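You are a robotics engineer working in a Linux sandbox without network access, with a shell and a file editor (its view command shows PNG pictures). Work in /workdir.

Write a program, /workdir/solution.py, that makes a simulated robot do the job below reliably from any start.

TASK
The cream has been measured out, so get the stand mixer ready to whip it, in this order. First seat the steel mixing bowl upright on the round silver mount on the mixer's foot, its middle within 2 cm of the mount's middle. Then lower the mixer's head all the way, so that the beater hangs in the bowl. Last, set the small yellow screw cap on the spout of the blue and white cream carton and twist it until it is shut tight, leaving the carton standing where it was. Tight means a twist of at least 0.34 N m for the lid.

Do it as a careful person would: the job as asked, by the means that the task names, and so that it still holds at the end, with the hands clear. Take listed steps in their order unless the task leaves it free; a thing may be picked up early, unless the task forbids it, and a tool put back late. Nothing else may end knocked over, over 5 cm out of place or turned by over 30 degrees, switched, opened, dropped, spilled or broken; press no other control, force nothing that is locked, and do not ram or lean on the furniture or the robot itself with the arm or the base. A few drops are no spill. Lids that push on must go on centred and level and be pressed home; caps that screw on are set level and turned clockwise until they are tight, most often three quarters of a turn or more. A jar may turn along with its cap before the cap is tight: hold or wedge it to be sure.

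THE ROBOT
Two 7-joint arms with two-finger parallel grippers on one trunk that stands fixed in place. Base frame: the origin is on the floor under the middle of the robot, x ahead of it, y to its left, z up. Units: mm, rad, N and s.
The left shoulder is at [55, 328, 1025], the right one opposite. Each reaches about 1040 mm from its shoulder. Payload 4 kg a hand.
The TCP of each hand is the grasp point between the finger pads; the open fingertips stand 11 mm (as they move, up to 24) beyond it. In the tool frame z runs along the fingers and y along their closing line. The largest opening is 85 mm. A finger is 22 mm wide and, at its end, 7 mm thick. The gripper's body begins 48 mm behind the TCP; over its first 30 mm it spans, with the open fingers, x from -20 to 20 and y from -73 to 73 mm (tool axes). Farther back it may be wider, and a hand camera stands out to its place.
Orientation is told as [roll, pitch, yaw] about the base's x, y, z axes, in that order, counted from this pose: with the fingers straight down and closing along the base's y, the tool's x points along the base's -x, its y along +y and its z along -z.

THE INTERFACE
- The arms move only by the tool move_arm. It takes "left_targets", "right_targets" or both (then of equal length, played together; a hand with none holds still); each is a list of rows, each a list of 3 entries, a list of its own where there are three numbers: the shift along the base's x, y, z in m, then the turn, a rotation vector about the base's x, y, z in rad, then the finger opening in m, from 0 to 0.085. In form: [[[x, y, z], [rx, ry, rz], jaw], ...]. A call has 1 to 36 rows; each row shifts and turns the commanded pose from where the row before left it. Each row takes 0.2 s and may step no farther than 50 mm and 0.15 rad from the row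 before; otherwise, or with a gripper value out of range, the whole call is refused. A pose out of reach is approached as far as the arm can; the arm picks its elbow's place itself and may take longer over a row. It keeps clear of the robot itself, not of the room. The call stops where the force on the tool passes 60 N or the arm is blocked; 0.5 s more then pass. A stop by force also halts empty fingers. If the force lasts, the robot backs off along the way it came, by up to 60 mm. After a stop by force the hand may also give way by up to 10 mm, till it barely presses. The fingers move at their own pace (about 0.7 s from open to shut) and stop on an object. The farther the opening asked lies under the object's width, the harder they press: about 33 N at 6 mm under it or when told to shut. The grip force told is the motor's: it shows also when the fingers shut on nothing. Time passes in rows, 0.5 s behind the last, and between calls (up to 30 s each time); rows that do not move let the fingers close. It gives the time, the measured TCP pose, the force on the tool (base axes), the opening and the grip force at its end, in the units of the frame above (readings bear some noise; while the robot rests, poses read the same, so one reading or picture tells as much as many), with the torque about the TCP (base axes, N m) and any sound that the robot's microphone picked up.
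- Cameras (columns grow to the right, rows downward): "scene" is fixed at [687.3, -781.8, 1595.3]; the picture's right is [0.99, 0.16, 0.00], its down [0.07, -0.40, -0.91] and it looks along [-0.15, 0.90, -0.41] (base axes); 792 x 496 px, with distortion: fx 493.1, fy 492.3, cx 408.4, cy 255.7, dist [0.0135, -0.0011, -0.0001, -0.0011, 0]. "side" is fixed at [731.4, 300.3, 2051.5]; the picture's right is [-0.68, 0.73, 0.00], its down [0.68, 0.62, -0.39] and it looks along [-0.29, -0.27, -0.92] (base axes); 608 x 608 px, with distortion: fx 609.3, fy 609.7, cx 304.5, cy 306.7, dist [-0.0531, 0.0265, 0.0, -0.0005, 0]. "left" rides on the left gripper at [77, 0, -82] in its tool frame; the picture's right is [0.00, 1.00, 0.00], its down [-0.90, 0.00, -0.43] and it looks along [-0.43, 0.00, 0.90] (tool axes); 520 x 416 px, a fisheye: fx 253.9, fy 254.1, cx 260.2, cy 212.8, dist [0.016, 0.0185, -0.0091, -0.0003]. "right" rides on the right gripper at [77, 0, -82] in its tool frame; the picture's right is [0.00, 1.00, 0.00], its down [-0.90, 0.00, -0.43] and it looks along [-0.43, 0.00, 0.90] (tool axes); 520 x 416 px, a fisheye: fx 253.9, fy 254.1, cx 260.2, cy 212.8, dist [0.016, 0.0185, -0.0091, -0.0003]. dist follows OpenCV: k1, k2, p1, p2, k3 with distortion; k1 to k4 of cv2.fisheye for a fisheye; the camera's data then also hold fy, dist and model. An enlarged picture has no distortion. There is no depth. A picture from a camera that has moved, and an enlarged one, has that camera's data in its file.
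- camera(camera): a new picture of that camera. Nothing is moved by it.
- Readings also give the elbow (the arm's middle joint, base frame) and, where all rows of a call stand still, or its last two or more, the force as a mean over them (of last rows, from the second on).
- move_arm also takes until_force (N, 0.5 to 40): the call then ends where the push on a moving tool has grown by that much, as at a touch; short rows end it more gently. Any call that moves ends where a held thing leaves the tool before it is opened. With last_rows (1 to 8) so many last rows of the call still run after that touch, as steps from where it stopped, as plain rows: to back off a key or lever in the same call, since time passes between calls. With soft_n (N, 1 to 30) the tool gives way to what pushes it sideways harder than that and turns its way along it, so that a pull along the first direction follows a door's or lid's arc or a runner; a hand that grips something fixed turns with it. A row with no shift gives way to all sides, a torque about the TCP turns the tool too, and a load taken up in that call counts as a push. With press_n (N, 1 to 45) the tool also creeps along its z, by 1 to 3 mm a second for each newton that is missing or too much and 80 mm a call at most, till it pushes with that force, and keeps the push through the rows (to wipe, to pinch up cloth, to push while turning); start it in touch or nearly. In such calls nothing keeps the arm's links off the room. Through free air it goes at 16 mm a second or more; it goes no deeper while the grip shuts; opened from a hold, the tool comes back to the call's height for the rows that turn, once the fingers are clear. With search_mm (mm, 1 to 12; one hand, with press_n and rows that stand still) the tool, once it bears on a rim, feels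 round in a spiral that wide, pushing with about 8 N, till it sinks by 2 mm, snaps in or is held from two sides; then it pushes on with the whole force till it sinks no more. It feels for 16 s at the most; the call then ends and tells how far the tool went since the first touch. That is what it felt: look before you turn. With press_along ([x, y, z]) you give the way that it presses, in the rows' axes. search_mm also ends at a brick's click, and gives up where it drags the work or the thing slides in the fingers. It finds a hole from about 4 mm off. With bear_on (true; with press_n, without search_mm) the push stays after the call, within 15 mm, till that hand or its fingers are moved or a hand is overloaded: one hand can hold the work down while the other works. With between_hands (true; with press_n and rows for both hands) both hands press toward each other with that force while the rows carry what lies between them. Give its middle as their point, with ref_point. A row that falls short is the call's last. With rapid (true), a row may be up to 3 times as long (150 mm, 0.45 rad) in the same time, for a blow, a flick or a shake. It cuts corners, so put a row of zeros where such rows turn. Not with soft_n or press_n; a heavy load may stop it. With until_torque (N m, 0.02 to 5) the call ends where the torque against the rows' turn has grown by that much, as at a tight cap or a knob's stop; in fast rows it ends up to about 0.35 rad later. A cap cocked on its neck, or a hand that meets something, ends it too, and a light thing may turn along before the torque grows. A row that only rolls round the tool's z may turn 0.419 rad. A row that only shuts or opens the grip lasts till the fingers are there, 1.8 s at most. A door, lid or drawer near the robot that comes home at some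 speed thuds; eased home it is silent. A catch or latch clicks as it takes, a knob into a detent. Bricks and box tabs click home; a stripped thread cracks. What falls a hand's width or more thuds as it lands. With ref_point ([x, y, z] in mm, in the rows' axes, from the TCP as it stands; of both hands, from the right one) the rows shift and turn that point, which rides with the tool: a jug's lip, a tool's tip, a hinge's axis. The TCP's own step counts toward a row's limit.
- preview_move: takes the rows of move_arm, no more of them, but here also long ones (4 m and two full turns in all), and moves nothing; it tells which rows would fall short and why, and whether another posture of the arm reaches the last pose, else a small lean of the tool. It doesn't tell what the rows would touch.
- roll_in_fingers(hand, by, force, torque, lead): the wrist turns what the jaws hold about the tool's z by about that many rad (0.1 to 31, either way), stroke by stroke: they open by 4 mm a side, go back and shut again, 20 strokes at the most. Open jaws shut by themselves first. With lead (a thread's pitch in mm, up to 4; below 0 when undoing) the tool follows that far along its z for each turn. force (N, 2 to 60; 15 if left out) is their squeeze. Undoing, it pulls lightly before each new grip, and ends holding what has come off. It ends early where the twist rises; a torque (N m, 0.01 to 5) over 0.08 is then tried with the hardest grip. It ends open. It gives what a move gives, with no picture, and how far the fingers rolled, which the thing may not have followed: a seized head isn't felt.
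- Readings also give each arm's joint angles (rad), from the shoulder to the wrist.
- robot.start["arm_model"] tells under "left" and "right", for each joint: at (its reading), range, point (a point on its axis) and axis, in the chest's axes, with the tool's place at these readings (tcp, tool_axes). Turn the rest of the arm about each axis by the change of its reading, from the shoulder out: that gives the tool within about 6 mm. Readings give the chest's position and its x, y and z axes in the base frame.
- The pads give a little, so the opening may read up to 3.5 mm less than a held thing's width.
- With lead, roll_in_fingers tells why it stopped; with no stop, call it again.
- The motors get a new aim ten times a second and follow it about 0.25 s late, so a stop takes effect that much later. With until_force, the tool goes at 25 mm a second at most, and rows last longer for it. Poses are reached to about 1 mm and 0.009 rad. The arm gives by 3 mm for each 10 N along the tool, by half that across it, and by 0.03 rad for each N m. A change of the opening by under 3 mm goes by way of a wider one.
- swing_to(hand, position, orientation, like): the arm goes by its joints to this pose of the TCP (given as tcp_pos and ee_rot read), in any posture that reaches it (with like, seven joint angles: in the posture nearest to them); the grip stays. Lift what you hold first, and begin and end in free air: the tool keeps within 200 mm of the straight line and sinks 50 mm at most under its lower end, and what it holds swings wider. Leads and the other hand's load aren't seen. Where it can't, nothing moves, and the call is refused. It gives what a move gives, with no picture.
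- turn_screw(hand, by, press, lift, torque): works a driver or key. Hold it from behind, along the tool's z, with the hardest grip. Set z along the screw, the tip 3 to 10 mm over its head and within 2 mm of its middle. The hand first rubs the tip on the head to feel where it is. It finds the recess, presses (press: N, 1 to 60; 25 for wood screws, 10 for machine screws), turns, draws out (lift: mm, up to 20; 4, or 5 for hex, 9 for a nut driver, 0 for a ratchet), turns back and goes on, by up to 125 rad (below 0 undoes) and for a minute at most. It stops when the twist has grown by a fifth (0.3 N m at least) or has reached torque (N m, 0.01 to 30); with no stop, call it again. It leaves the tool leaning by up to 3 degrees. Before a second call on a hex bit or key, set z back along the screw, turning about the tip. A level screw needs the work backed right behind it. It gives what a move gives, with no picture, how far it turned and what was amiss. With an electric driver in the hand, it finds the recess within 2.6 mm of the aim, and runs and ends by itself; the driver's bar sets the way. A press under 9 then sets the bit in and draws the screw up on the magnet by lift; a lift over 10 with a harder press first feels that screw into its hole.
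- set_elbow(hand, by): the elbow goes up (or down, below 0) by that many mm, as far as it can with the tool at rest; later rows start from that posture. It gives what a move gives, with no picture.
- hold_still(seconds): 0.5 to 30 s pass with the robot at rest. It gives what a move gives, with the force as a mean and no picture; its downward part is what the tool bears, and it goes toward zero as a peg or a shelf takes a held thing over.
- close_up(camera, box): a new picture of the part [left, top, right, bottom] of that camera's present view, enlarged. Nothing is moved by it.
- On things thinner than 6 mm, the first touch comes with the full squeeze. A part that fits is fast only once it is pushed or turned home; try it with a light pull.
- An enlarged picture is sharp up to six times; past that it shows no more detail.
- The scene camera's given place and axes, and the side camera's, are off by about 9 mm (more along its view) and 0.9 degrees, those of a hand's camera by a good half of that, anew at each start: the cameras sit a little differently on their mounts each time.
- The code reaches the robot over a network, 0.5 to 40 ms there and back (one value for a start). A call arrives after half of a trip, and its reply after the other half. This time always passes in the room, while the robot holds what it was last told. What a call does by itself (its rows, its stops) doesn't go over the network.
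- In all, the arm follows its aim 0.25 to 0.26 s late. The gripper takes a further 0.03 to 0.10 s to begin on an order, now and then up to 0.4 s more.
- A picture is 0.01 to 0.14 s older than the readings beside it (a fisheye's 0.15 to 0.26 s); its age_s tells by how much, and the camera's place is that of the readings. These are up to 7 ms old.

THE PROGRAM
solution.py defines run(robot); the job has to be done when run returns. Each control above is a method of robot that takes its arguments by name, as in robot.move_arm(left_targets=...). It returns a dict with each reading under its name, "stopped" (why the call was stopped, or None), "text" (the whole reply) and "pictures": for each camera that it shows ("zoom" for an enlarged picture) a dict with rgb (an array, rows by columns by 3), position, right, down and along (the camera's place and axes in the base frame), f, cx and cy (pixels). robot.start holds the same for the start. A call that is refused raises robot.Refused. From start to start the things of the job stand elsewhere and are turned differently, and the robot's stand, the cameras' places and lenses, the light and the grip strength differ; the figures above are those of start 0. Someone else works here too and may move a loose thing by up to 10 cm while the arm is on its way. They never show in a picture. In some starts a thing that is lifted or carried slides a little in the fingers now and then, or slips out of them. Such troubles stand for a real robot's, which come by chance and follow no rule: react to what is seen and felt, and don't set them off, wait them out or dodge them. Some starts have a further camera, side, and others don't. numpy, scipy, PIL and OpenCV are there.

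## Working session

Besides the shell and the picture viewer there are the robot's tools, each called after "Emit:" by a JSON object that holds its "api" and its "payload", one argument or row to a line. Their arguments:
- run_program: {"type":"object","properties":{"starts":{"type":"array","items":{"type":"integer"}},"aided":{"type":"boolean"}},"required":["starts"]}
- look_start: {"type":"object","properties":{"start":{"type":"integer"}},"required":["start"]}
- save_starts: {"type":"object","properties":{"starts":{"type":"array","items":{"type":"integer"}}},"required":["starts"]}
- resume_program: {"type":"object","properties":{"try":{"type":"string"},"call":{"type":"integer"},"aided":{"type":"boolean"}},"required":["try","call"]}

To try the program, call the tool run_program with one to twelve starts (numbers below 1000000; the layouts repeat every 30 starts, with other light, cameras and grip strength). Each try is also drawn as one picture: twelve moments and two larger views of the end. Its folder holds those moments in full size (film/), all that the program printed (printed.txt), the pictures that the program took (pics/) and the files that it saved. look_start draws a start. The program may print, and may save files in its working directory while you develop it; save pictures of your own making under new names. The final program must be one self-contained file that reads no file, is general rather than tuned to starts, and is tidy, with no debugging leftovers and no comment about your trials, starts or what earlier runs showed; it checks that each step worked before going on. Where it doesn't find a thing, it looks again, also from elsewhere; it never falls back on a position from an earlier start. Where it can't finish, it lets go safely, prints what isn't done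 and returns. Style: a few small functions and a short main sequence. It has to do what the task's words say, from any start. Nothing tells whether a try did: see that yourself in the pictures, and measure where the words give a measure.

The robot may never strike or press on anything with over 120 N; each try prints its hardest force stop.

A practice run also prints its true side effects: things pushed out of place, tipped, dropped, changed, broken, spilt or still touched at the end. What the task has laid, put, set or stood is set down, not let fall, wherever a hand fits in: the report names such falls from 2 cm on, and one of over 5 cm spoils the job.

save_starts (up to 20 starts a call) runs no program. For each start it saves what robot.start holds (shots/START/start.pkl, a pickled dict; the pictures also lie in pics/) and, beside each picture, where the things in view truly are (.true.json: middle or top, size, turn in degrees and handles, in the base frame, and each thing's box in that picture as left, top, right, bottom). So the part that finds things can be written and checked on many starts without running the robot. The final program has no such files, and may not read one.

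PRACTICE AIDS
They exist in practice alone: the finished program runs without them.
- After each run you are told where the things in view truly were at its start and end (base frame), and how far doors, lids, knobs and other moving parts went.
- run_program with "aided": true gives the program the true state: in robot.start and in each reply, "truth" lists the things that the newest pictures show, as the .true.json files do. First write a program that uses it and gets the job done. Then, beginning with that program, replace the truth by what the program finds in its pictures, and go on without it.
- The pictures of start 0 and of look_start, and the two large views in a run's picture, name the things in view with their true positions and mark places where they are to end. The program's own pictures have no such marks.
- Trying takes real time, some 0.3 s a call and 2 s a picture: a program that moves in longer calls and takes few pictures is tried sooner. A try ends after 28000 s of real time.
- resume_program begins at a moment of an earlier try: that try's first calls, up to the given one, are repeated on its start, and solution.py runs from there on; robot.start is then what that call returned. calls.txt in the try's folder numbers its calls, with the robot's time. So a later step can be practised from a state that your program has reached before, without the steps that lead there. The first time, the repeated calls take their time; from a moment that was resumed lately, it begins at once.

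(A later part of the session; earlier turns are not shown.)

```bash
cd /workdir && ls && cat build.sh && wc -l src/*.py && cat src/a_head.py src/b_arm.py
```

```text
__pycache__
build.sh
cam.py
dev
dry.py
dry.sh
exp.sh
inj.sh
kin.py
m1.py
m2.py
m3.py
mont.py
my
pics
runs
shots
show.sh
solution.py
src
start0
summ.py
t1.py
t2.py
t3.py
t4.py
t5.py
t6.py
t7.py
tplan.py
tr.sh
truthlib.py
tsee.py
tv.py
#!/bin/bash
cd /workdir; cat src/[a-f]_*.py > solution.py; [ "$1" = final ] || cat dev/trace.py >> solution.py; python -m py_compile solution.py
  120 src/a_head.py
  179 src/b_arm.py
  174 src/c_see.py
  108 src/d_world.py
  230 src/e_plan.py
  331 src/f_steps.py
 1142 total
"""Seat the mixer's bowl, lower its head, then screw the cap onto the cream carton.

Lengths are in mm and angles in rad. A thing's place is the middle of its underside.
"""
from collections import namedtuple
from itertools import combinations, product

import cv2
import numpy as np
from numpy import pi, radians
from numpy.linalg import norm
from scipy.optimize import least_squares
from scipy.sparse.csgraph import dijkstra
from scipy.spatial.distance import cdist
from scipy.spatial.transform import Rotation

UP, LEVEL = np.array([0.0, 0.0, 1.0]), np.array([1.0, 1.0, 0.0])

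# The robot. HAND_PARTS lists capsules (end, end, radius) in the tool's frame.
UPPER_ARM, FOREARM, HAND = 420.8, 314.3, 309.5
LINK_RADII = [70, 65, 55, 50, 50, 55, 60, 60]
JOINT_LOW = np.array([-2.0, -2.1, -3.0, 0.25, -3.0, -2.0, -3.0])
JOINT_HIGH = np.array([2.0, 2.1, 3.0, 2.5, 3.0, 2.0, 3.0])
JOINT_SPREAD = np.array([0.4, 0.3, 0.1, 0.3, 0.4, 0.3, 0.3])
FINGERS_DOWN = np.diag([-1.0, 1.0, -1.0])
FINGER_TIP, PAD_HALF = 23.0, 11.0
HAND_PARTS = [((0, -22, -68), (0, 22, -68), 20), ((0, 0, -120), (0, 0, -200), 42),
              ((0, 0, -225), (0, 0, -310), 44), ((-42, 0, -88), (-42, 0, -103), 17),
              ((40, 0, -115), (82, 0, -93), 19), ((60, -30, -148), (60, 30, -148), 22)]
CAMERA_PLACE = np.array([77, 0, -82])
CAMERA_AXES = np.array([[0, 1, 0], [-0.9, 0, -0.43], [-0.43, 0, 0.9]]).T
FISHEYE_SIZE, FISHEYE_FOCUS = np.array([520, 416]), 254

# Lookouts: the wrist's distance and bearing from the shoulder, the hand's heading and its tilt.
INWARD, ASIDE, ACROSS = (150, -1.05, -0.2, 0.75), (150, 1.05, 0.2, 0.65), (150, 0.5, -0.8, 0.85)
LOOKOUTS = [INWARD, ASIDE, ACROSS, (200, 0.3, 1.3, 0.45), (350, 0, -0.9, 0.4),
            (350, -0.5, 0.3, 0.55), (350, 0.6, -0.3, 0.55)]

# The things. The mixer's frame lies on the worktop under the mount, with x to the mixer's front.
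MOUNT_RADIUS, MOUNT_HEIGHT, FOOT_HEIGHT = 54.0, 41.0, 25.0
HINGE, HEAD_BAR, HEAD_RAISED = np.array([-203.0, 0, 232]), np.array([302.0, 0, 56]), radians(50)
BOWL_RADIUS, BOWL_HEIGHT, BOWL_WEIGHT = 99.0, 150.0, 7.4
CARTON_HALF, CARTON_TOP, SPOUT_TOP = 28.5, 122.0, 133.0
CAP_RADIUS, CAP_HEIGHT, CAP_SEATED = 13.5, 11.0, 128.5
TIGHT = 0.34


class Failed(Exception):
    """A step cannot be finished."""


# ---------------------------------------------------------------- geometry

def euler(order, *angles):
    """Rotation matrices from angles that may be arrays."""
    angles = np.stack(np.broadcast_arrays(*angles), -1)
    matrices = Rotation.from_euler(order, angles.reshape(-1, len(order))).as_matrix()
    return matrices.reshape(*angles.shape[:-1], 3, 3)


def aim(heading, tilt):
    """Tool axes: fingers raised by tilt from straight down toward heading, camera on top."""
    return euler("ZYZ", heading, pi - tilt, pi)


def toward(heading):
    return np.stack([np.cos(heading), np.sin(heading), np.zeros_like(heading)], -1)


def bearing(vector):
    return np.arctan2(vector[..., 1], vector[..., 0])


def wrap(angle):
    return (angle + pi) % (2 * pi) - pi


def choices(*values):
    """Every combination of the values, as one array for each."""
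    return np.array(list(product(*values)), float).T


def least(*values):
    return np.min(np.broadcast_arrays(*values), 0)


def solid(origin, axes, low, high, corner=0):
    """A box whose upright edges are rounded by corner."""
    low, high = np.array(low, float), np.array(high, float)
    return origin + axes @ (low + high) / 2, axes, (high - low) / 2, corner


def distance(points, solids):
    """Signed distance from points to the nearest solid."""
    nearest = np.inf
    for centre, axes, half, corner in solids:
        out = abs((points - centre) @ axes) - half
        flat = out[..., :2] + corner
        flat = norm(flat.clip(0), axis=-1) + flat.max(-1).clip(None, 0) - corner
        outside = np.hypot(flat.clip(0), out[..., 2].clip(0))
        nearest = np.minimum(nearest, outside + np.maximum(flat, out[..., 2]).clip(None, 0))
    return nearest


def shortest_way(nodes, clear):
    """The nodes that lead from the first one to the second along clear lines."""
    costs = cdist(nodes, nodes)**1.5 + 0.6
    for _ in range(400):
        onward, way = dijkstra(costs, indices=1, return_predecessors=True)[1], [0]
        while onward[way[-1]] >= 0:
            way.append(onward[way[-1]])
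        blocked = [(a, b) for a, b in zip(way, way[1:])
                   if not clear(np.linspace(nodes[a], nodes[b], 14)).all()]
        if not blocked and len(way) > 1:
            return nodes[way[1:]]
        for a, b in blocked:
            costs[a, b] = costs[b, a] = np.inf
    raise Failed("an arm has no clear way")


# ---------------------------------------------------------------- the arms

def spare_turn(joints):
    return np.minimum(joints - JOINT_LOW, JOINT_HIGH - joints).min(-1)


class Arm:
    """One arm: its readings, a model of the room it takes up, and its moves."""

    def __init__(self, robot, name):
        self.robot, self.name, self.other = robot, name, None
        self.side = 1 if name == "left" else -1
        self.signs = np.array([-self.side, 1, self.side, 1, self.side, 1, self.side])
        base, shoulder = robot.start["arm_model"][name]["point"][:2]
        self.shoulder = np.add([*base[:2], shoulder[2]], robot.start["chest position"])
        self.jaw, self.camera_error, self.random = 85, np.zeros(6), np.random.default_rng(0)
        self.read(robot.start)

    def read(self, reply):
        self.pos, turn, joints, self.force, self.torque, self.opening = (
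            np.array(reply[f"{self.name}_{key}"]) for key in
            ("tcp_pos", "ee_rot", "joint angles", "wrist_force", "ft_torque", "opening"))
        self.rot, self.joints = euler("xyz", *turn) @ FINGERS_DOWN, joints * self.signs
        if "left the tool" in str(reply["stopped"]):
            raise Failed(f"something has slipped out of the {self.name} hand")
        return reply["stopped"]

    def posture(self, pos, rot):
        """Elbow-up joint angles for tool poses."""
        wrist = pos - HAND * rot[..., 2] - self.shoulder
        span = norm(wrist, axis=-1)
        bend = (span**2 - UPPER_ARM**2 - FOREARM**2) / (2 * UPPER_ARM * FOREARM)
        elbow = np.arccos(np.clip(bend, -1, 1))
        lean = np.arccos(wrist[..., 2] / span) - np.arcsin(FOREARM * np.sin(elbow) / span)
        m = euler("YZ", -lean - elbow, -bearing(wrist)) @ rot
        a, c = bearing(m[..., 2]), -bearing(m[..., 2, :])
        b, flip = np.arccos(np.clip(m[..., 2, 2], -1, 1)), abs(a) + abs(c) > pi
        return np.stack([bearing(wrist), lean, 0 * lean, elbow,
                         wrap(a + pi * flip), np.where(flip, -b, b), wrap(c + pi * flip)], -1)

    def chain(self, joints):
        """Elbow, wrist, tool place and tool axes at joint angles."""
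        q = np.moveaxis(joints, -1, 0)
        upper = euler("ZYZ", *q[:3])
        fore = upper @ euler("Y", q[3])
        rot = fore @ euler("ZYZ", q[4], q[5], q[6] + pi)
        elbow = self.shoulder + UPPER_ARM * upper[..., 2]
        wrist = elbow + FOREARM * fore[..., 2]
        return elbow, wrist, wrist + HAND * rot[..., 2], rot

    def balls(self, joints, jaw):
        """Centres and radii of balls that cover the hand and the arm."""
        parts, half, tip = list(HAND_PARTS), jaw / 2, 17 - 13 * (jaw / 85)**2.7
        for x, y in product((-1, 1), repeat=2):
            parts += [((5 * x, y * (half + 5), tip), (5 * x, y * (half + 7), -12), 7),
                      ((12 * x, y * (half + 8), -15), (12 * x, y * 13, -72), 8),
                      ((6 * x, y * (half + 24), -21), (6 * x, y * (54 + half / 4), -65), 9)]
        first, last, radii = (np.array(column, float) for column in zip(*parts))
        elbow, wrist, pos, rot = self.chain(joints)
        hand = np.linspace(first, last, 4).reshape(-1, 3) @ np.swapaxes(rot, -1, -2)
        links = [np.linspace(elbow, end, 8, axis=-2) for end in (wrist, self.shoulder)]
        return (np.concatenate([hand + pos[..., None, :], *links], -2),
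                np.r_[np.tile(radii, 4), LINK_RADII, LINK_RADII])

    def gap(self, joints, jaw, other_balls):
        """Distance from this arm to the other one's balls."""
        centres, radii = self.balls(joints, jaw)
        gaps = [((cdist(c, other_balls[0]) - other_balls[1]).min(1) - radii).min()
                for c in centres.reshape(-1, len(radii), 3)]
        return np.reshape(gaps, joints.shape[:-1])

    def clearance(self, joints, jaw, solids):
        centres, radii = self.balls(joints, jaw)
        return (distance(centres, solids) - radii).min(-1)

    def ease(self, pos, rot, jaw, solids):
        """How much room tool poses leave to the solids and to the ends of the joints, in mm."""
        joints = self.posture(pos, rot)
        return least(80 * spare_turn(joints), self.clearance(joints, jaw, solids))

    def room(self, joints, solids):
        """The same for postures on the way, with the fingers and the other arm as they are now."""
        other = self.other.balls(self.other.joints, self.other.opening)
        return least(35 + 800 * spare_turn(joints), self.clearance(joints, self.opening, solids),
                     self.gap(joints, self.opening, other))

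    def follow(self, poses, jaw=None, step=10, rest=2, **options):
        """Move through poses in straight rows; returns why the arm was stopped, if it was."""
        self.jaw = self.jaw if jaw is None else jaw
        rows, poses = [], [(self.pos, self.rot), *poses]
        for (from_pos, from_rot), (pos, rot) in zip(poses, poses[1:]):
            shift, turn = pos - from_pos, Rotation.from_matrix(rot @ from_rot.T).as_rotvec()
            count = int(max(norm(shift), 150 * norm(turn)) / step) + 1
            rows += count * [[list(shift / count / 1000), list(turn / count), self.jaw / 1000]]
        rows += rest * [[[0, 0, 0], [0, 0, 0], self.jaw / 1000]]
        for first in range(0, len(rows), 36):
            targets = {f"{self.name}_targets": rows[first:first + 36]}
            stopped = self.read(self.robot.move_arm(**targets, **options))
            if stopped:
                return stopped
        return None

    def move(self, pos, rot=None, **options):
        return self.follow([(pos, self.rot if rot is None else rot)], **options)

    def glide(self, pos, rot=None, force=7):
        """Move straight where nothing should be in the way, going on after a mere jolt."""
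        start = self.pos
        while norm(pos - start) > 1 and self.move(pos, rot, until_force=force):
            if norm(self.pos - start) < 4:
                raise Failed(f"something is in the {self.name} hand's way")
            start = self.pos

    def touch_down(self, depth, force=4):
        """Lower the tool till it meets something; tells whether it did."""
        return bool(self.move(self.pos - depth * UP, step=2, until_force=force))

    def grip(self, jaw):
        self.follow([], jaw, rest=3)

    def load(self, count=3):
        """Mean force and torque on the resting tool."""
        samples = []
        for _ in range(count):
            self.read(self.robot.hold_still(seconds=0.5))
            samples.append((self.force, self.torque))
        return np.mean(samples, 0)

    def route(self, ends, spread, limits, solids, margin=30, postures=np.asarray):
        """Stops on a way between two ends, past the solids and the other arm.

        They are joint angles, or whatever the function postures turns into joint angles.
        """
        def clear(nodes):
            needed = (end_rooms - 5 + margin * cdist(nodes, ends)).min(1).clip(None, margin)
            return self.room(postures(nodes), solids) > needed

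        ends = np.array(ends)
        end_rooms = self.room(postures(ends), solids)
        nodes = np.r_[ends, self.random.normal(np.linspace(*ends, 600), spread).clip(*limits)]
        return shortest_way(nodes[clear(nodes)], clear)

    def swing(self, joints):
        pos, rot = self.chain(joints)[2:]
        turn = Rotation.from_matrix(rot @ FINGERS_DOWN).as_euler("xyz")
        if self.read(self.robot.swing_to(hand=self.name, position=list(pos), orientation=list(turn),
                                         like=list(joints * self.signs))):
            raise Failed(f"the {self.name} arm was stopped on its way")

    def way_out(self, pos, rot, solids):
        """A place in free air to which the tool has a clear straight way from a pose."""
        if self.room(self.posture(pos, rot), solids) > 40:
            return pos
        ways = aim(*choices(radians(range(0, 360, 30)), radians(range(90, 181, 30))))[..., 2]
        rooms = [self.room(self.posture(pos + far * ways, rot), solids) for far in (15, 30, 60)]
        return pos + 60 * ways[np.argmax(least(*rooms) + np.mean(rooms, 0))]

    def travel(self, pos, rot, solids, tries=5):
        """Go to a pose through free air, in swings short enough to stay on the checked route."""
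        self.glide(self.way_out(self.pos, self.rot, solids))
        ends = self.joints, self.posture(self.way_out(pos, rot, solids), rot)
        try:
            for goal in self.route(ends, JOINT_SPREAD, (JOINT_LOW, JOINT_HIGH), solids):
                count = int(abs(goal - self.joints).max() / 0.8) + 1
                for joints in np.linspace(self.joints, goal, count + 1)[1:]:
                    self.swing(joints)
        except self.robot.Refused:
            if tries == 1:
                raise
            self.travel(pos, rot, solids, tries - 1)
        self.glide(pos, rot)

    def lookout(self, reach, direction, heading, tilt):
        """A pose high above the shoulder from which the hand camera overlooks the worktop."""
        rot = aim(self.side * heading, tilt)
        wrist = self.shoulder + reach * toward(self.side * direction) + 600 * UP
        return wrist + HAND * rot[:, 2], rot
```

```bash
cd /workdir && cat src/e_plan.py src/f_steps.py
```

```text
# ---------------------------------------------------------------- choosing grasps

# The models of the arms and the things are padded: a choice may overlap them by this much.
PADDING = 8


def best(what, ease, cost, enough=20):
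    """Index of the cheapest choice among those with the most room, up to enough of it."""
    index = np.argmax(np.minimum(ease, enough) - cost - (ease < 0) * (50 - 10 * ease))
    if ease[index] < -PADDING:
        raise Failed(f"there is no room to {what}")
    return index


# ---------------------------------------------------------------- the bowl

RIM_DEPTH, RIM_JAW, BOWL_LIFT = 16, 30, 40


def rim_grasp(bowl, heading, tilt, side):
    """Tool pose that pinches the rim, with the bowl to the hand's left (1) or right (-1)."""
    pos = bowl + BOWL_RADIUS * toward(heading - side * pi / 2) + (BOWL_HEIGHT - RIM_DEPTH) * UP
    return pos, aim(heading, tilt)


def carried(kitchen, place):
    """Where the bowl hangs over a place: low, as it is full, and rising toward the mixer's foot."""
    to_foot = distance(place, kitchen.solids("bowl", "handle", "worktop", "unseen"))
    return place + np.multiply.outer(BOWL_LIFT + np.clip(58 - 0.45 * to_foot, 0, MOUNT_HEIGHT), UP)


def handle_room(kitchen, heading, side):
    """Room along the rim between a pinch and the bowl's handle."""
    return 100 * (abs(wrap(heading - side * pi / 2 - kitchen.yaws["bowl"])) - 0.5)


def plan_bowl_release(kitchen, arm, regrip=False):
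    """The hand's heading, tilt and side with which it best fits under the raised head.

    For a regrip, it has to fit there as well where the bowl stands now.
    """
    heading, tilt, side = choices(radians(range(-180, 180, 6)), radians([25, 32, 39, 46]), (1, -1))
    solids, mount = kitchen.solids("bowl", "handle"), kitchen.mixer + MOUNT_HEIGHT * UP
    eases = [handle_room(kitchen, heading, side)] if regrip else []
    for place in (kitchen.bowl, mount) if regrip else (mount,):
        pos, rot = rim_grasp(place, heading, tilt, side)
        eases += [arm.ease(pos + lift * UP, rot, RIM_JAW, solids) for lift in (0, 45)]
    i = best("seat the bowl", least(*eases), 20 * tilt + norm(pos - kitchen.bowl, axis=1) / 25)
    return heading[i], tilt[i], side[i]


def bowl_outline(place, yaw):
    """Points round the bowl's wall and at the end of its handle."""
    ring = BOWL_RADIUS * toward(radians(range(0, 360, 15)))
    points = np.r_[ring, [[138, 0, 0]]] + 60 * UP
    return place[..., None, :] + points @ euler("Z", -yaw)


def plan_bowl_pick(kitchen, arm, last_heading, tilt, side):
    """The hand's heading for taking up the bowl, and a place to carry the bowl by."""
    inward, aside = kitchen.unseen[1].T[:2]
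    turn, across, back = choices(radians(range(-120, 121, 10)), (20, 70, 120, 180), (5, 50))
    first, last = kitchen.bowl * [1, 1, 0] + kitchen.mixer * UP, kitchen.mixer
    detour = -np.outer(across, aside) - np.outer(back, inward)
    via = first + detour * min(1, norm(last - first) / 250)**2
    heading, solids = last_heading - turn, kitchen.solids("bowl", "handle")
    pos, rot = rim_grasp(kitchen.bowl, heading, tilt, side)
    eases = [arm.ease(pos + lift * UP, rot, RIM_JAW, solids) + 10 for lift in (0, 80)]
    eases.append(handle_room(kitchen, heading, side))
    tall = kitchen.solids("bowl", "handle", "foot", "worktop")
    for part in np.linspace(0, 1, 9):
        place = via + part * (last - via)
        pose = rim_grasp(carried(kitchen, place), heading + part * turn, tilt, side)
        outline = bowl_outline(place, kitchen.yaws["bowl"] + part * turn)
        early = bowl_outline(first + part * (via - first), kitchen.yaws["bowl"])
        eases += [arm.ease(*pose, 5, solids), distance(outline, tall).min(-1) + 5,
                  distance(early, [s for s in tall if s is not kitchen.unseen]).min(-1) + 5]
    crowding = sum((150 - norm((outline[:, -1] - thing)[:, :2], axis=1)).clip(0)
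                   for thing in (kitchen.carton, kitchen.cap))
    i = best("carry the bowl", least(*eases), 4 * abs(turn) + crowding / 12 + (across + back) / 80)
    return heading[i], via[i]


# ---------------------------------------------------------------- the head

BAR_JAW = 38


def bar_grasp(kitchen, angle, swerve, lag, roll):
    """Tool pose with a finger above and one below the handle bar of the head, raised by angle.

    The hand points at the head's face when swerve is 0 and along the bar when it is a quarter
    turn; lag is the part of the head's turn that the hand doesn't share.
    """
    hinge, axes = kitchen.head_frame(angle)
    facing = euler("ZYZ", kitchen.yaws["mixer"], -angle * (1 - lag), swerve)
    rot = facing @ euler("YZ", -pi / 2, roll)
    bar = hinge + axes @ HEAD_BAR + np.multiply.outer(24 * np.sin(swerve)**3, axes[:, 1])
    return bar - 4 * rot[..., 2], rot


def plan_head(kitchen):
    """The arm and the grasp with which to lead the head all the way down."""
    index, *grasp = choices((0, 1), radians(range(-90, 91, 10)), (0, 0.3, 0.6), (-pi / 2, pi / 2))
    swerve, lag, _ = grasp
    raised, eases = kitchen.head_angle, [np.where(lag * abs(swerve) < 0.35, 50, -50)]
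    for kitchen.head_angle in np.linspace(0, raised, 6):
        pos, rot = bar_grasp(kitchen, kitchen.head_angle, *grasp)
        back = 55 * rot[..., 2] * (kitchen.head_angle in (0, raised))
        for place in (pos, pos - back):
            solids = kitchen.solids("bar", "head")
            eases.append(np.choose(index.astype(int),
                                   [arm.ease(place, rot, BAR_JAW, solids) for arm in kitchen.arms]))
    slant = abs(wrap(bearing(rot[..., 2]) - bearing(kitchen.mixer)))
    i = best("lower the head", least(*eases), 5 * lag + 8 * slant, enough=30)
    return kitchen.arms[int(index[i])], [value[i] for value in grasp]


# ---------------------------------------------------------------- the cap

CAP_JAW, HOVER, CAP_CARRIED, TWIST_STEP = 38, 45, SPOUT_TOP + 25, 0.06
CapPlan = namedtuple("CapPlan", "arm pick_heading tilt heading stroke hold waiting")

# Ways to turn a fallen cap: the hand's tilt at the pinch, then its tilt and roll at the release.
ROLL_OVER, ROLL_ASIDE, LEAN_BACK = radians([(45, 45, 166), (45, 45, 90), (25, 72, 0)])


def cap_grasp(cap, heading, tilt):
    """Tool pose whose lowest fingertip corners lie just above the underside of a level cap."""
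    rot, ahead = aim(heading, tilt), np.minimum(PAD_HALF, 1.8 / np.tan(tilt + 1e-3))
    corner = cap + 1.5 * UP - np.expand_dims(ahead, -1) * toward(heading)
    return corner - rot @ [-PAD_HALF, 0, FINGER_TIP], rot


def beside_spout(kitchen, heading):
    """Where the carried cap waits, so that its hand's camera sees the spout past it."""
    return kitchen.carton + CAP_CARRIED * UP - 35 * toward(heading)


def carton_grasp(kitchen, heading, tilt, height, back=0):
    """Tool pose that holds the carton's sides, or stands back from that."""
    pos, rot = kitchen.carton + np.multiply.outer(height, UP), aim(heading, tilt)
    return pos - np.expand_dims(back, -1) * rot[..., 2], rot


def carton_wait(kitchen, heading, *hold):
    """Tool pose short of the carton, and short of the cap that the other hand has yet to fetch."""
    beyond_cap = toward(heading) @ (kitchen.carton - kitchen.cap)
    return carton_grasp(kitchen, heading, *hold, np.clip(beyond_cap + 130, 65, 220))


HEADINGS, TILTS = radians(range(-180, 180, 10)), radians(range(0, 51, 5))


def cap_room(kitchen, arm, cap, *without):
    """Room for the hand on and above a cap by tilt and heading, as a function of the other arm."""
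    pos, rot = cap_grasp(cap, *np.meshgrid(HEADINGS, TILTS))
    solids, places = kitchen.solids("worktop", *without), np.array([pos, pos + HOVER * UP])
    low, high = arm.ease(places, rot, CAP_JAW, solids)
    ease, joints = least(low, high + 8), arm.posture(places, rot)

    def beside(*other_pose):
        room, usable = ease.copy(), ease > -PADDING
        balls = arm.other.balls(arm.other.posture(*other_pose), 75)
        room[usable] = least(ease[usable], *arm.gap(joints[:, usable], CAP_JAW, balls) - 8)
        return room

    return beside


def carton_holds(kitchen, arm):
    """The better ways to hold the carton from the side, each with its room and its cost.

    Twisting wedges a carton that is held askew one way; the other way, it first turns it square.
    """
    holds = choices(radians(range(-180, 180, 6)), radians([82, 70, 58]), (40, 60))
    pos, rot = carton_grasp(kitchen, *holds)
    solids = kitchen.solids("carton", "spout")
    askew = wrap(4 * (kitchen.yaws["carton"] - holds[0])) / 4
    apart = norm(pos - HAND * rot[..., 2] - arm.other.shoulder, axis=1)
    way_in = np.linspace(carton_wait(kitchen, *holds)[0], pos, 4)
    ease = least(*arm.ease(way_in, rot, 85, solids), 200 * (0.49 - abs(askew + 0.08)), apart - 210)
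    cost = 20 * askew**2 + 30 * askew.clip(0) + (400 - apart).clip(0) / 20
    return [(holds[:, i], ease[i], cost[i])
            for i in np.argsort(cost - ease.clip(None, 15))[:30] if ease[i] > -PADDING]


def plan_twist(pick, twist):
    """Room, cost, tilt, first heading and stroke, from the room at the loose cap and the spout."""
    steps = np.arange(4, 13)[:, None, None]
    room = np.minimum.accumulate([np.roll(twist, step, 1) for step in range(13)])[4:].clip(None, 18)
    pick = pick.max(1, keepdims=True).clip(None, 12)
    cost = 12 * abs(TILTS[:, None] - 0.15) + 50 / steps + abs(HEADINGS - 0.1 * steps) - room - pick
    k, row, column = index = np.unravel_index(cost.argmin(), cost.shape)
    stroke = radians(10) * steps[k, 0, 0]
    return min(room[index], pick[row, 0]), cost[index], TILTS[row], HEADINGS[column], stroke


def plan_cap(kitchen):
    """How one hand fetches and twists the cap, while the other one holds the carton."""
    options = []
    for arm in kitchen.arms:
        at_spout = cap_room(kitchen, arm, kitchen.carton + CAP_SEATED * UP, "carton", "spout")
        at_cap = at_spout if kitchen.cap_on_spout() else cap_room(kitchen, arm, kitchen.cap)
        for hold, hold_room, hold_cost in carton_holds(kitchen, arm.other):
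            waiting = carton_wait(kitchen, *hold)
            pick, twist = at_cap(*waiting), at_spout(*carton_grasp(kitchen, *hold))
            room, cost, tilt, heading, stroke = plan_twist(pick, twist)
            merit = pick[TILTS == tilt][0].clip(None, 20) - 2 * abs(wrap(HEADINGS - heading))
            plan = CapPlan(arm, HEADINGS[merit.argmax()], tilt, heading, stroke, hold, waiting)
            options.append((min(room, hold_room), cost + hold_cost - min(hold_room, 15), plan))
    if not options:
        raise Failed("there is no room to hold the carton")
    rooms, costs, plans = zip(*options)
    return plans[best("screw on the cap", np.array(rooms), np.array(costs), enough=0)]


def plan_turn(kitchen, cap, tilt, last_tilt, roll):
    """The arm and heading with room to pinch a cap, and then to lean and roll the hand."""
    index, heading = choices((0, 1), HEADINGS)
    pos, rot = cap_grasp(cap, heading, last_tilt)
    poses = [cap_grasp(cap, heading, tilt)]
    poses += [(pos + HOVER * abs(np.sin(angle)) * UP, rot @ euler("Z", angle))
              for angle in np.linspace(-roll, roll, 7)]
    eases = [least(*(arm.ease(*pose, CAP_JAW, kitchen.solids("worktop")) for pose in poses))
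             for arm in kitchen.arms]
    i = best("get at the fallen cap", np.choose(index.astype(int), eases), abs(heading))
    return kitchen.arms[int(index[i])], heading[i]


# ---------------------------------------------------------------- the steps

def survey(kitchen):
    """Look over the worktop with both hands, fit their cameras and find the things."""
    views, shots = [], []
    for arm in kitchen.arms:
        views += photograph(arm, [(40, 150, 260, 330), (260, 150, 480, 330)])
        arm.move(arm.pos + [-90, 0, 60], jaw=5, step=25, rest=0)
    for lookout, arm in product(LOOKOUTS[:3], kitchen.arms):
        arm.swing(arm.posture(*arm.lookout(*lookout)))
        shots.append(overview(arm))
    kitchen.worktop = calibrate(kitchen.arms, sum(shots, views))
    kitchen.search(["mixer", "bowl", "carton", "cap"], shots)
    kitchen.fence_off()


def pinch_bowl(kitchen, arm, *grasp):
    """Come down over the bowl's rim, after a last look from above, and grip it."""
    pos, rot = rim_grasp(kitchen.bowl, *grasp)
    above = (kitchen.worktop + 90 - kitchen.bowl[2]) * UP
    arm.grip(RIM_JAW)
    arm.travel(pos + above, rot, kitchen.solids())
    hidden_by_beater = kitchen.bowl_offset() < BOWL_RADIUS
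    if not hidden_by_beater:
        kitchen.confirm("bowl")
    for height in (45, 0):
        arm.glide(*rim_grasp(kitchen.bowl + height * UP, *grasp))
    arm.grip(0)
    if arm.opening < 2:
        raise Failed("the bowl's rim is not between the fingers")


def carry_bowl(kitchen, arm, heading, via, last_heading, *hold):
    """Lift the bowl and bring it over the mount; if it meets something, set it back."""
    stops = [(kitchen.bowl * LEVEL + kitchen.worktop * UP, heading),
             *zip(np.linspace(via, kitchen.mixer, 7), np.linspace(heading, last_heading, 7))]
    way_back = []
    try:
        arm.glide(arm.pos + BOWL_LIFT * UP, force=2 * BOWL_WEIGHT)
        for place, turned in stops:
            arm.glide(*rim_grasp(carried(kitchen, place), turned, *hold))
            way_back.insert(0, (arm.pos, arm.rot))
            if arm.force[2] > -BOWL_WEIGHT / 2:
                raise Failed("the bowl does not hang from the hand")
    except Failed:
        if arm.opening > 2:
            arm.follow(way_back, until_force=15)
            set_bowl_down(arm, kitchen.bowl, heading, *hold)
        raise


def set_bowl_down(arm, place, *grasp):
    """The bowl hangs askew: feel by how much, land its low edge, then roll it level."""
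    pos, rot = rim_grasp(place, *grasp)
    arm.touch_down(arm.pos[2] - pos[2] + 3)
    sag, inward = arm.pos[2] - pos[2], (place - pos) * LEVEL / BOWL_RADIUS
    landing = pos + sag * UP + 0.9 * min(sag, 14) * inward
    arm.follow([(arm.pos + 5 * UP, rot), (landing + 5 * UP, rot)], step=4)
    arm.follow([(landing, rot), (pos, rot)], step=2, until_force=16)


def leave_bowl(kitchen, arm):
    """Let go of the bowl on the mount and see where it stands."""
    arm.grip(RIM_JAW)
    arm.glide(arm.pos * LEVEL + (kitchen.worktop + MOUNT_HEIGHT + BOWL_HEIGHT + 30) * UP)
    kitchen.bowl = kitchen.seat()
    kitchen.park(arm, ACROSS)
    kitchen.confirm("bowl", 40)


def seat_bowl(kitchen):
    """Carry the bowl onto the mount and, if it stands off the middle, shift it there."""
    kitchen.find("bowl", "carton")
    arm = min(kitchen.arms, key=lambda arm: norm(arm.shoulder - kitchen.bowl))
    kitchen.park(arm.other, ACROSS)
    grasp = plan_bowl_release(kitchen, arm)
    if kitchen.bowl_offset() > 40:
        heading, via = plan_bowl_pick(kitchen, arm, *grasp)
        pinch_bowl(kitchen, arm, heading, *grasp[1:])
        carry_bowl(kitchen, arm, heading, via, *grasp)
        kitchen.yaws["bowl"] += grasp[0] - heading
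        set_bowl_down(arm, kitchen.seat(), *grasp)
        leave_bowl(kitchen, arm)
    if kitchen.bowl_offset() > 8:
        grasp = plan_bowl_release(kitchen, arm, regrip=True)
        pinch_bowl(kitchen, arm, *grasp)
        arm.move(*rim_grasp(kitchen.seat(), *grasp), step=2, until_force=15)
        leave_bowl(kitchen, arm)
    if kitchen.bowl_offset() > 11:
        raise Failed("the bowl is not in the middle of the mount")
    print(f"The bowl is seated, {kitchen.bowl_offset():.0f} mm from its place on the mount.")


def lower_head(kitchen):
    """Lead the head down by its handle bar and press it onto its stop."""
    if not kitchen.glance("bowl") or kitchen.bowl_offset() > 13:
        seat_bowl(kitchen)
    arm, grasp = plan_head(kitchen)
    kitchen.park(arm.other)
    angles = np.linspace(kitchen.head_angle, 0.02, 12)
    poses = [bar_grasp(kitchen, angle, *grasp) for angle in angles]
    pos, rot = poses[0]
    arm.grip(BAR_JAW)
    arm.travel(pos - 55 * rot[:, 2], rot, kitchen.solids())
    arm.glide(pos - 6 * rot[:, 2], rot)
    arm.grip(14)
    blocked = arm.follow(poses, until_force=20)
    shut = not blocked and arm.touch_down(30, force=12) and arm.pos[2] < poses[-1][0][2]
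    if not shut:
        arm.follow([pose for pose in poses[::-1] if pose[0][2] > arm.pos[2]], until_force=20)
    arm.move(arm.pos + 3 * UP, jaw=BAR_JAW)
    arm.move(arm.pos - 55 * arm.rot[:, 2])
    if not shut:
        raise Failed("the head did not come all the way down")
    kitchen.head_angle = 0
    kitchen.park(arm)
    print("The head is down.")


def hold_carton(kitchen, arm, hold):
    """Grip the carton low on its sides, while the other hand watches from above."""
    for back in (60, 0):
        kitchen.confirm("carton")
        arm.glide(*carton_grasp(kitchen, *hold, back))
    kitchen.confirm("carton")
    arm.grip(0)
    if arm.opening < 2 * CARTON_HALF - 10:
        raise Failed("the carton is not in the hand")


def take_cap(kitchen, arm, heading, tilt):
    """Pinch the cap and lift it; returns its place in the tool's frame."""
    arm.grip(CAP_JAW)
    arm.travel(*cap_grasp(kitchen.cap + HOVER * UP, heading, tilt), kitchen.solids())
    kitchen.confirm("cap")
    arm.glide(*cap_grasp(kitchen.cap + 16 * UP, heading, tilt))
    kitchen.confirm("cap")
    pos, rot = cap_grasp(kitchen.cap, heading, tilt)
    arm.move(pos + 13 * UP, rot)
    if not arm.touch_down(22) or arm.pos[2] > pos[2] + 4:
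        raise Failed("the fingers did not get down round the cap")
    arm.move(pos * LEVEL + (arm.pos[2] + 3) * UP, rot)
    arm.grip(0)
    held, kitchen.cap_handled = (kitchen.cap - arm.pos) @ arm.rot, True
    arm.glide(pos + HOVER * UP, rot)
    if arm.opening < CAP_HEIGHT / 2:
        raise Failed("the cap did not come up with the hand")
    return held


def cap_is_upright(kitchen):
    """Look straight down on the cap: only its top is a plain disc."""
    above, tilt = kitchen.cap + CAP_CARRIED * UP, radians(40)
    arm, heading = plan_turn(kitchen, above, tilt, tilt, 0)
    kitchen.park(arm.other)
    arm.grip(CAP_JAW)
    arm.travel(*cap_grasp(above, heading, tilt), kitchen.solids())
    shot = zoom(arm, kitchen.cap, 55)
    seen = kitchen.note("cap", [shot], [kitchen.cap], 36)
    return seen and is_plain(shot[0], kitchen.cap + CAP_HEIGHT * UP, 10)


def turn_cap(kitchen, tilt, last_tilt, roll):
    """Lift the fallen cap, turn the hand and lay the cap down again."""
    arm, heading = plan_turn(kitchen, kitchen.cap, tilt, last_tilt, roll)
    kitchen.park(arm.other)
    take_cap(kitchen, arm, heading, tilt)
    held_by_its_faces = arm.opening < 2 * CAP_HEIGHT
    if held_by_its_faces:
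        _, last_tilt, roll = ROLL_ASIDE
    rolls = euler("Z", np.linspace(0, np.copysign(roll, -arm.joints[6]), 4))
    arm.follow([(arm.pos, rot) for rot in aim(heading, last_tilt) @ rolls], until_force=7)
    arm.touch_down(2 * HOVER, force=2)
    arm.move(arm.pos + 2 * UP, jaw=arm.opening + 9, rest=4)
    arm.glide(arm.pos + HOVER * (UP - arm.rot[:, 2]))


def right_cap(kitchen):
    """Turn a cap that may have fallen till it lies open side down."""
    for turn in 3 * (ROLL_OVER, LEAN_BACK):
        if cap_is_upright(kitchen):
            return
        kitchen.find("cap")
        turn_cap(kitchen, *turn)
    raise Failed("the cap does not lie open side down")


def carry_cap(kitchen, arm, goal, last_heading, tilt):
    """Carry the cap level, low and slowly to a place."""
    def pose(nodes):
        return cap_grasp(100 * nodes[..., :3], ahead + nodes[..., 3], tilt)

    def postures(nodes):
        return arm.posture(*pose(nodes))

    ahead, heading = bearing(kitchen.carton - arm.shoulder), bearing(arm.rot[:, 0])
    cap = arm.pos - cap_grasp(np.zeros(3), heading, tilt)[0]
    ends = [*cap / 100, wrap(heading - ahead)], [*goal / 100, wrap(last_heading - ahead)]
    limits = np.min(ends, 0) - [1, 1, 0, 1], np.max(ends, 0) + [1, 1, 0.2, 1]
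    for node in arm.route(ends, 0.5, limits, kitchen.solids(), 12, postures):
        arm.glide(*pose(node))


def cap_pose(cap, held, heading, tilt):
    """Tool pose that brings the cap to a place, given its place in the tool's frame."""
    rot = aim(heading, tilt)
    return cap - rot @ held, rot


def set_cap(kitchen, arm, held, heading, tilt):
    """Rest the cap on the spout's rim to learn how it lies in the fingers, then let it sink on."""
    kitchen.confirm("carton")
    rim = kitchen.carton + SPOUT_TOP * UP
    arm.move(*cap_pose(rim + 12 * UP - 6 * toward(heading), held, heading, tilt))
    arm.touch_down(20, force=2)
    kitchen.cap = rim - 6 * toward(heading)
    kitchen.confirm("cap")
    held, rim_height = (kitchen.cap - arm.pos) @ arm.rot, arm.pos[2]
    arm.move(arm.pos + 4 * UP)
    for _ in range(2):
        arm.move(*cap_pose(rim + 4 * UP, held, heading, tilt))
    arm.touch_down(14, force=3)
    if arm.pos[2] > rim_height - 3:
        arm.follow([], rest=5, press_n=6, press_along=[0, 0, -1], search_mm=4)
    if arm.pos[2] > rim_height - 2.5:
        raise Failed("the cap did not go onto the spout")
    kitchen.cap = (arm.pos + arm.rot @ held) * LEVEL + (kitchen.worktop + CAP_SEATED - 2) * UP


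def tighten_cap(arm, cap, tilt, heading, stroke):
    """Turn the cap clockwise in small steps, with a light press; returns the twist and the turn."""
    pos, rot = cap_grasp(cap, heading, tilt)
    held, twists, angle = (cap - pos) @ rot, [0], 0
    while len(twists) * TWIST_STEP < 4 * pi:
        arm.grip(CAP_JAW)
        arm.follow(zip(*cap_grasp(cap, heading - np.linspace(angle, 0, 8), tilt)), step=20)
        arm.move(pos, rot)
        free = arm.load(4)[1][2]
        arm.grip(0)
        for angle in np.arange(TWIST_STEP, stroke, TWIST_STEP):
            eased = arm.pos + arm.rot @ held + (arm.force - 4 * UP) / 10
            if arm.move(*cap_pose(eased, held, heading - angle, tilt)) or arm.opening < CAP_RADIUS:
                raise Failed("the cap is not between the fingers")
            twists.append((arm.torque if twists[-1] < 0.15 else arm.load()[1])[2] - free)
            if min(twists[-2:]) > TIGHT + 0.03:
                return twists[-1], len(twists) * TWIST_STEP
    raise Failed("the cap does not get tight")


def leave_carton(plan):
    plan.arm.move(plan.arm.pos + HOVER * UP)
    plan.arm.other.grip(85)
    plan.arm.other.move(*plan.waiting)


def fetch_cap(kitchen, plan):
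    """Bring the cap to the carton, hold that and set the cap on.

    Failing that, lay the cap back. If it was lost, the spout is the first place to look for it.
    """
    arm, tilt, heading = plan.arm, plan.tilt, plan.heading
    held = take_cap(kitchen, arm, plan.pick_heading, tilt)
    source = kitchen.cap
    try:
        carry_cap(kitchen, arm, beside_spout(kitchen, heading), heading, tilt)
        hold_carton(kitchen, arm.other, plan.hold)
        set_cap(kitchen, arm, held, heading, tilt)
    except Failed:
        kitchen.cap = kitchen.carton + CAP_SEATED * UP
        leave_carton(plan)
        if arm.opening > CAP_HEIGHT / 2:
            kitchen.cap = source
            carry_cap(kitchen, arm, source + HOVER * UP, plan.pick_heading, tilt)
            arm.touch_down(HOVER + 10)
        raise


def cap_carton(kitchen):
    """One hand holds the carton where it stands; the other sets the cap on and twists it tight."""
    kitchen.find("carton", "cap")
    if kitchen.cap_handled and not kitchen.cap_on_spout():
        right_cap(kitchen)
    arm, _, tilt, heading, stroke, hold, waiting = plan = plan_cap(kitchen)
    kitchen.park(arm)
    arm.grip(CAP_JAW)
    arm.other.grip(85)
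    arm.other.travel(*waiting, kitchen.solids())
    if kitchen.cap_on_spout():
        arm.travel(*cap_grasp(beside_spout(kitchen, heading), heading, tilt), kitchen.solids())
        hold_carton(kitchen, arm.other, hold)
    else:
        fetch_cap(kitchen, plan)
    try:
        twist, turned = tighten_cap(arm, kitchen.cap, tilt, heading, stroke)
    finally:
        arm.grip(CAP_JAW)
        leave_carton(plan)
    print(f"The cap is tight: {twist:.2f} N m after {np.degrees(turned):.0f} degrees.")


def let_go(kitchen):
    """Open both hands and take them out of the way."""
    for arm in sorted(kitchen.arms, key=lambda arm: -arm.chain(arm.joints)[1][2]):
        if arm.jaw < arm.opening - 1:
            arm.grip(min(arm.opening + 20, 85))
        kitchen.park(arm)


def attempt(step, kitchen, troubles, tries=5):
    """Try a step, clearing the hands after each mishap; tells whether it got done."""
    for _ in range(tries):
        try:
            step(kitchen)
            return True
        except troubles as trouble:
            print(f"Trouble: {trouble}")
        if step is not let_go and kitchen.worktop is not None:
            attempt(let_go, kitchen, troubles, 2)
    return False


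def run(robot):
    kitchen, troubles = Kitchen(robot), (Failed, robot.Refused)
    steps = {"finding the things": survey, "seating the bowl": seat_bowl,
             "lowering the head": lower_head, "capping the carton": cap_carton}
    for done, step in enumerate(steps.values()):
        if not attempt(step, kitchen, troubles):
            print("Not done:", ", ".join(list(steps)[done:]))
            return
    if not attempt(let_go, kitchen, troubles):
        print("Not done: taking the hands away")
```

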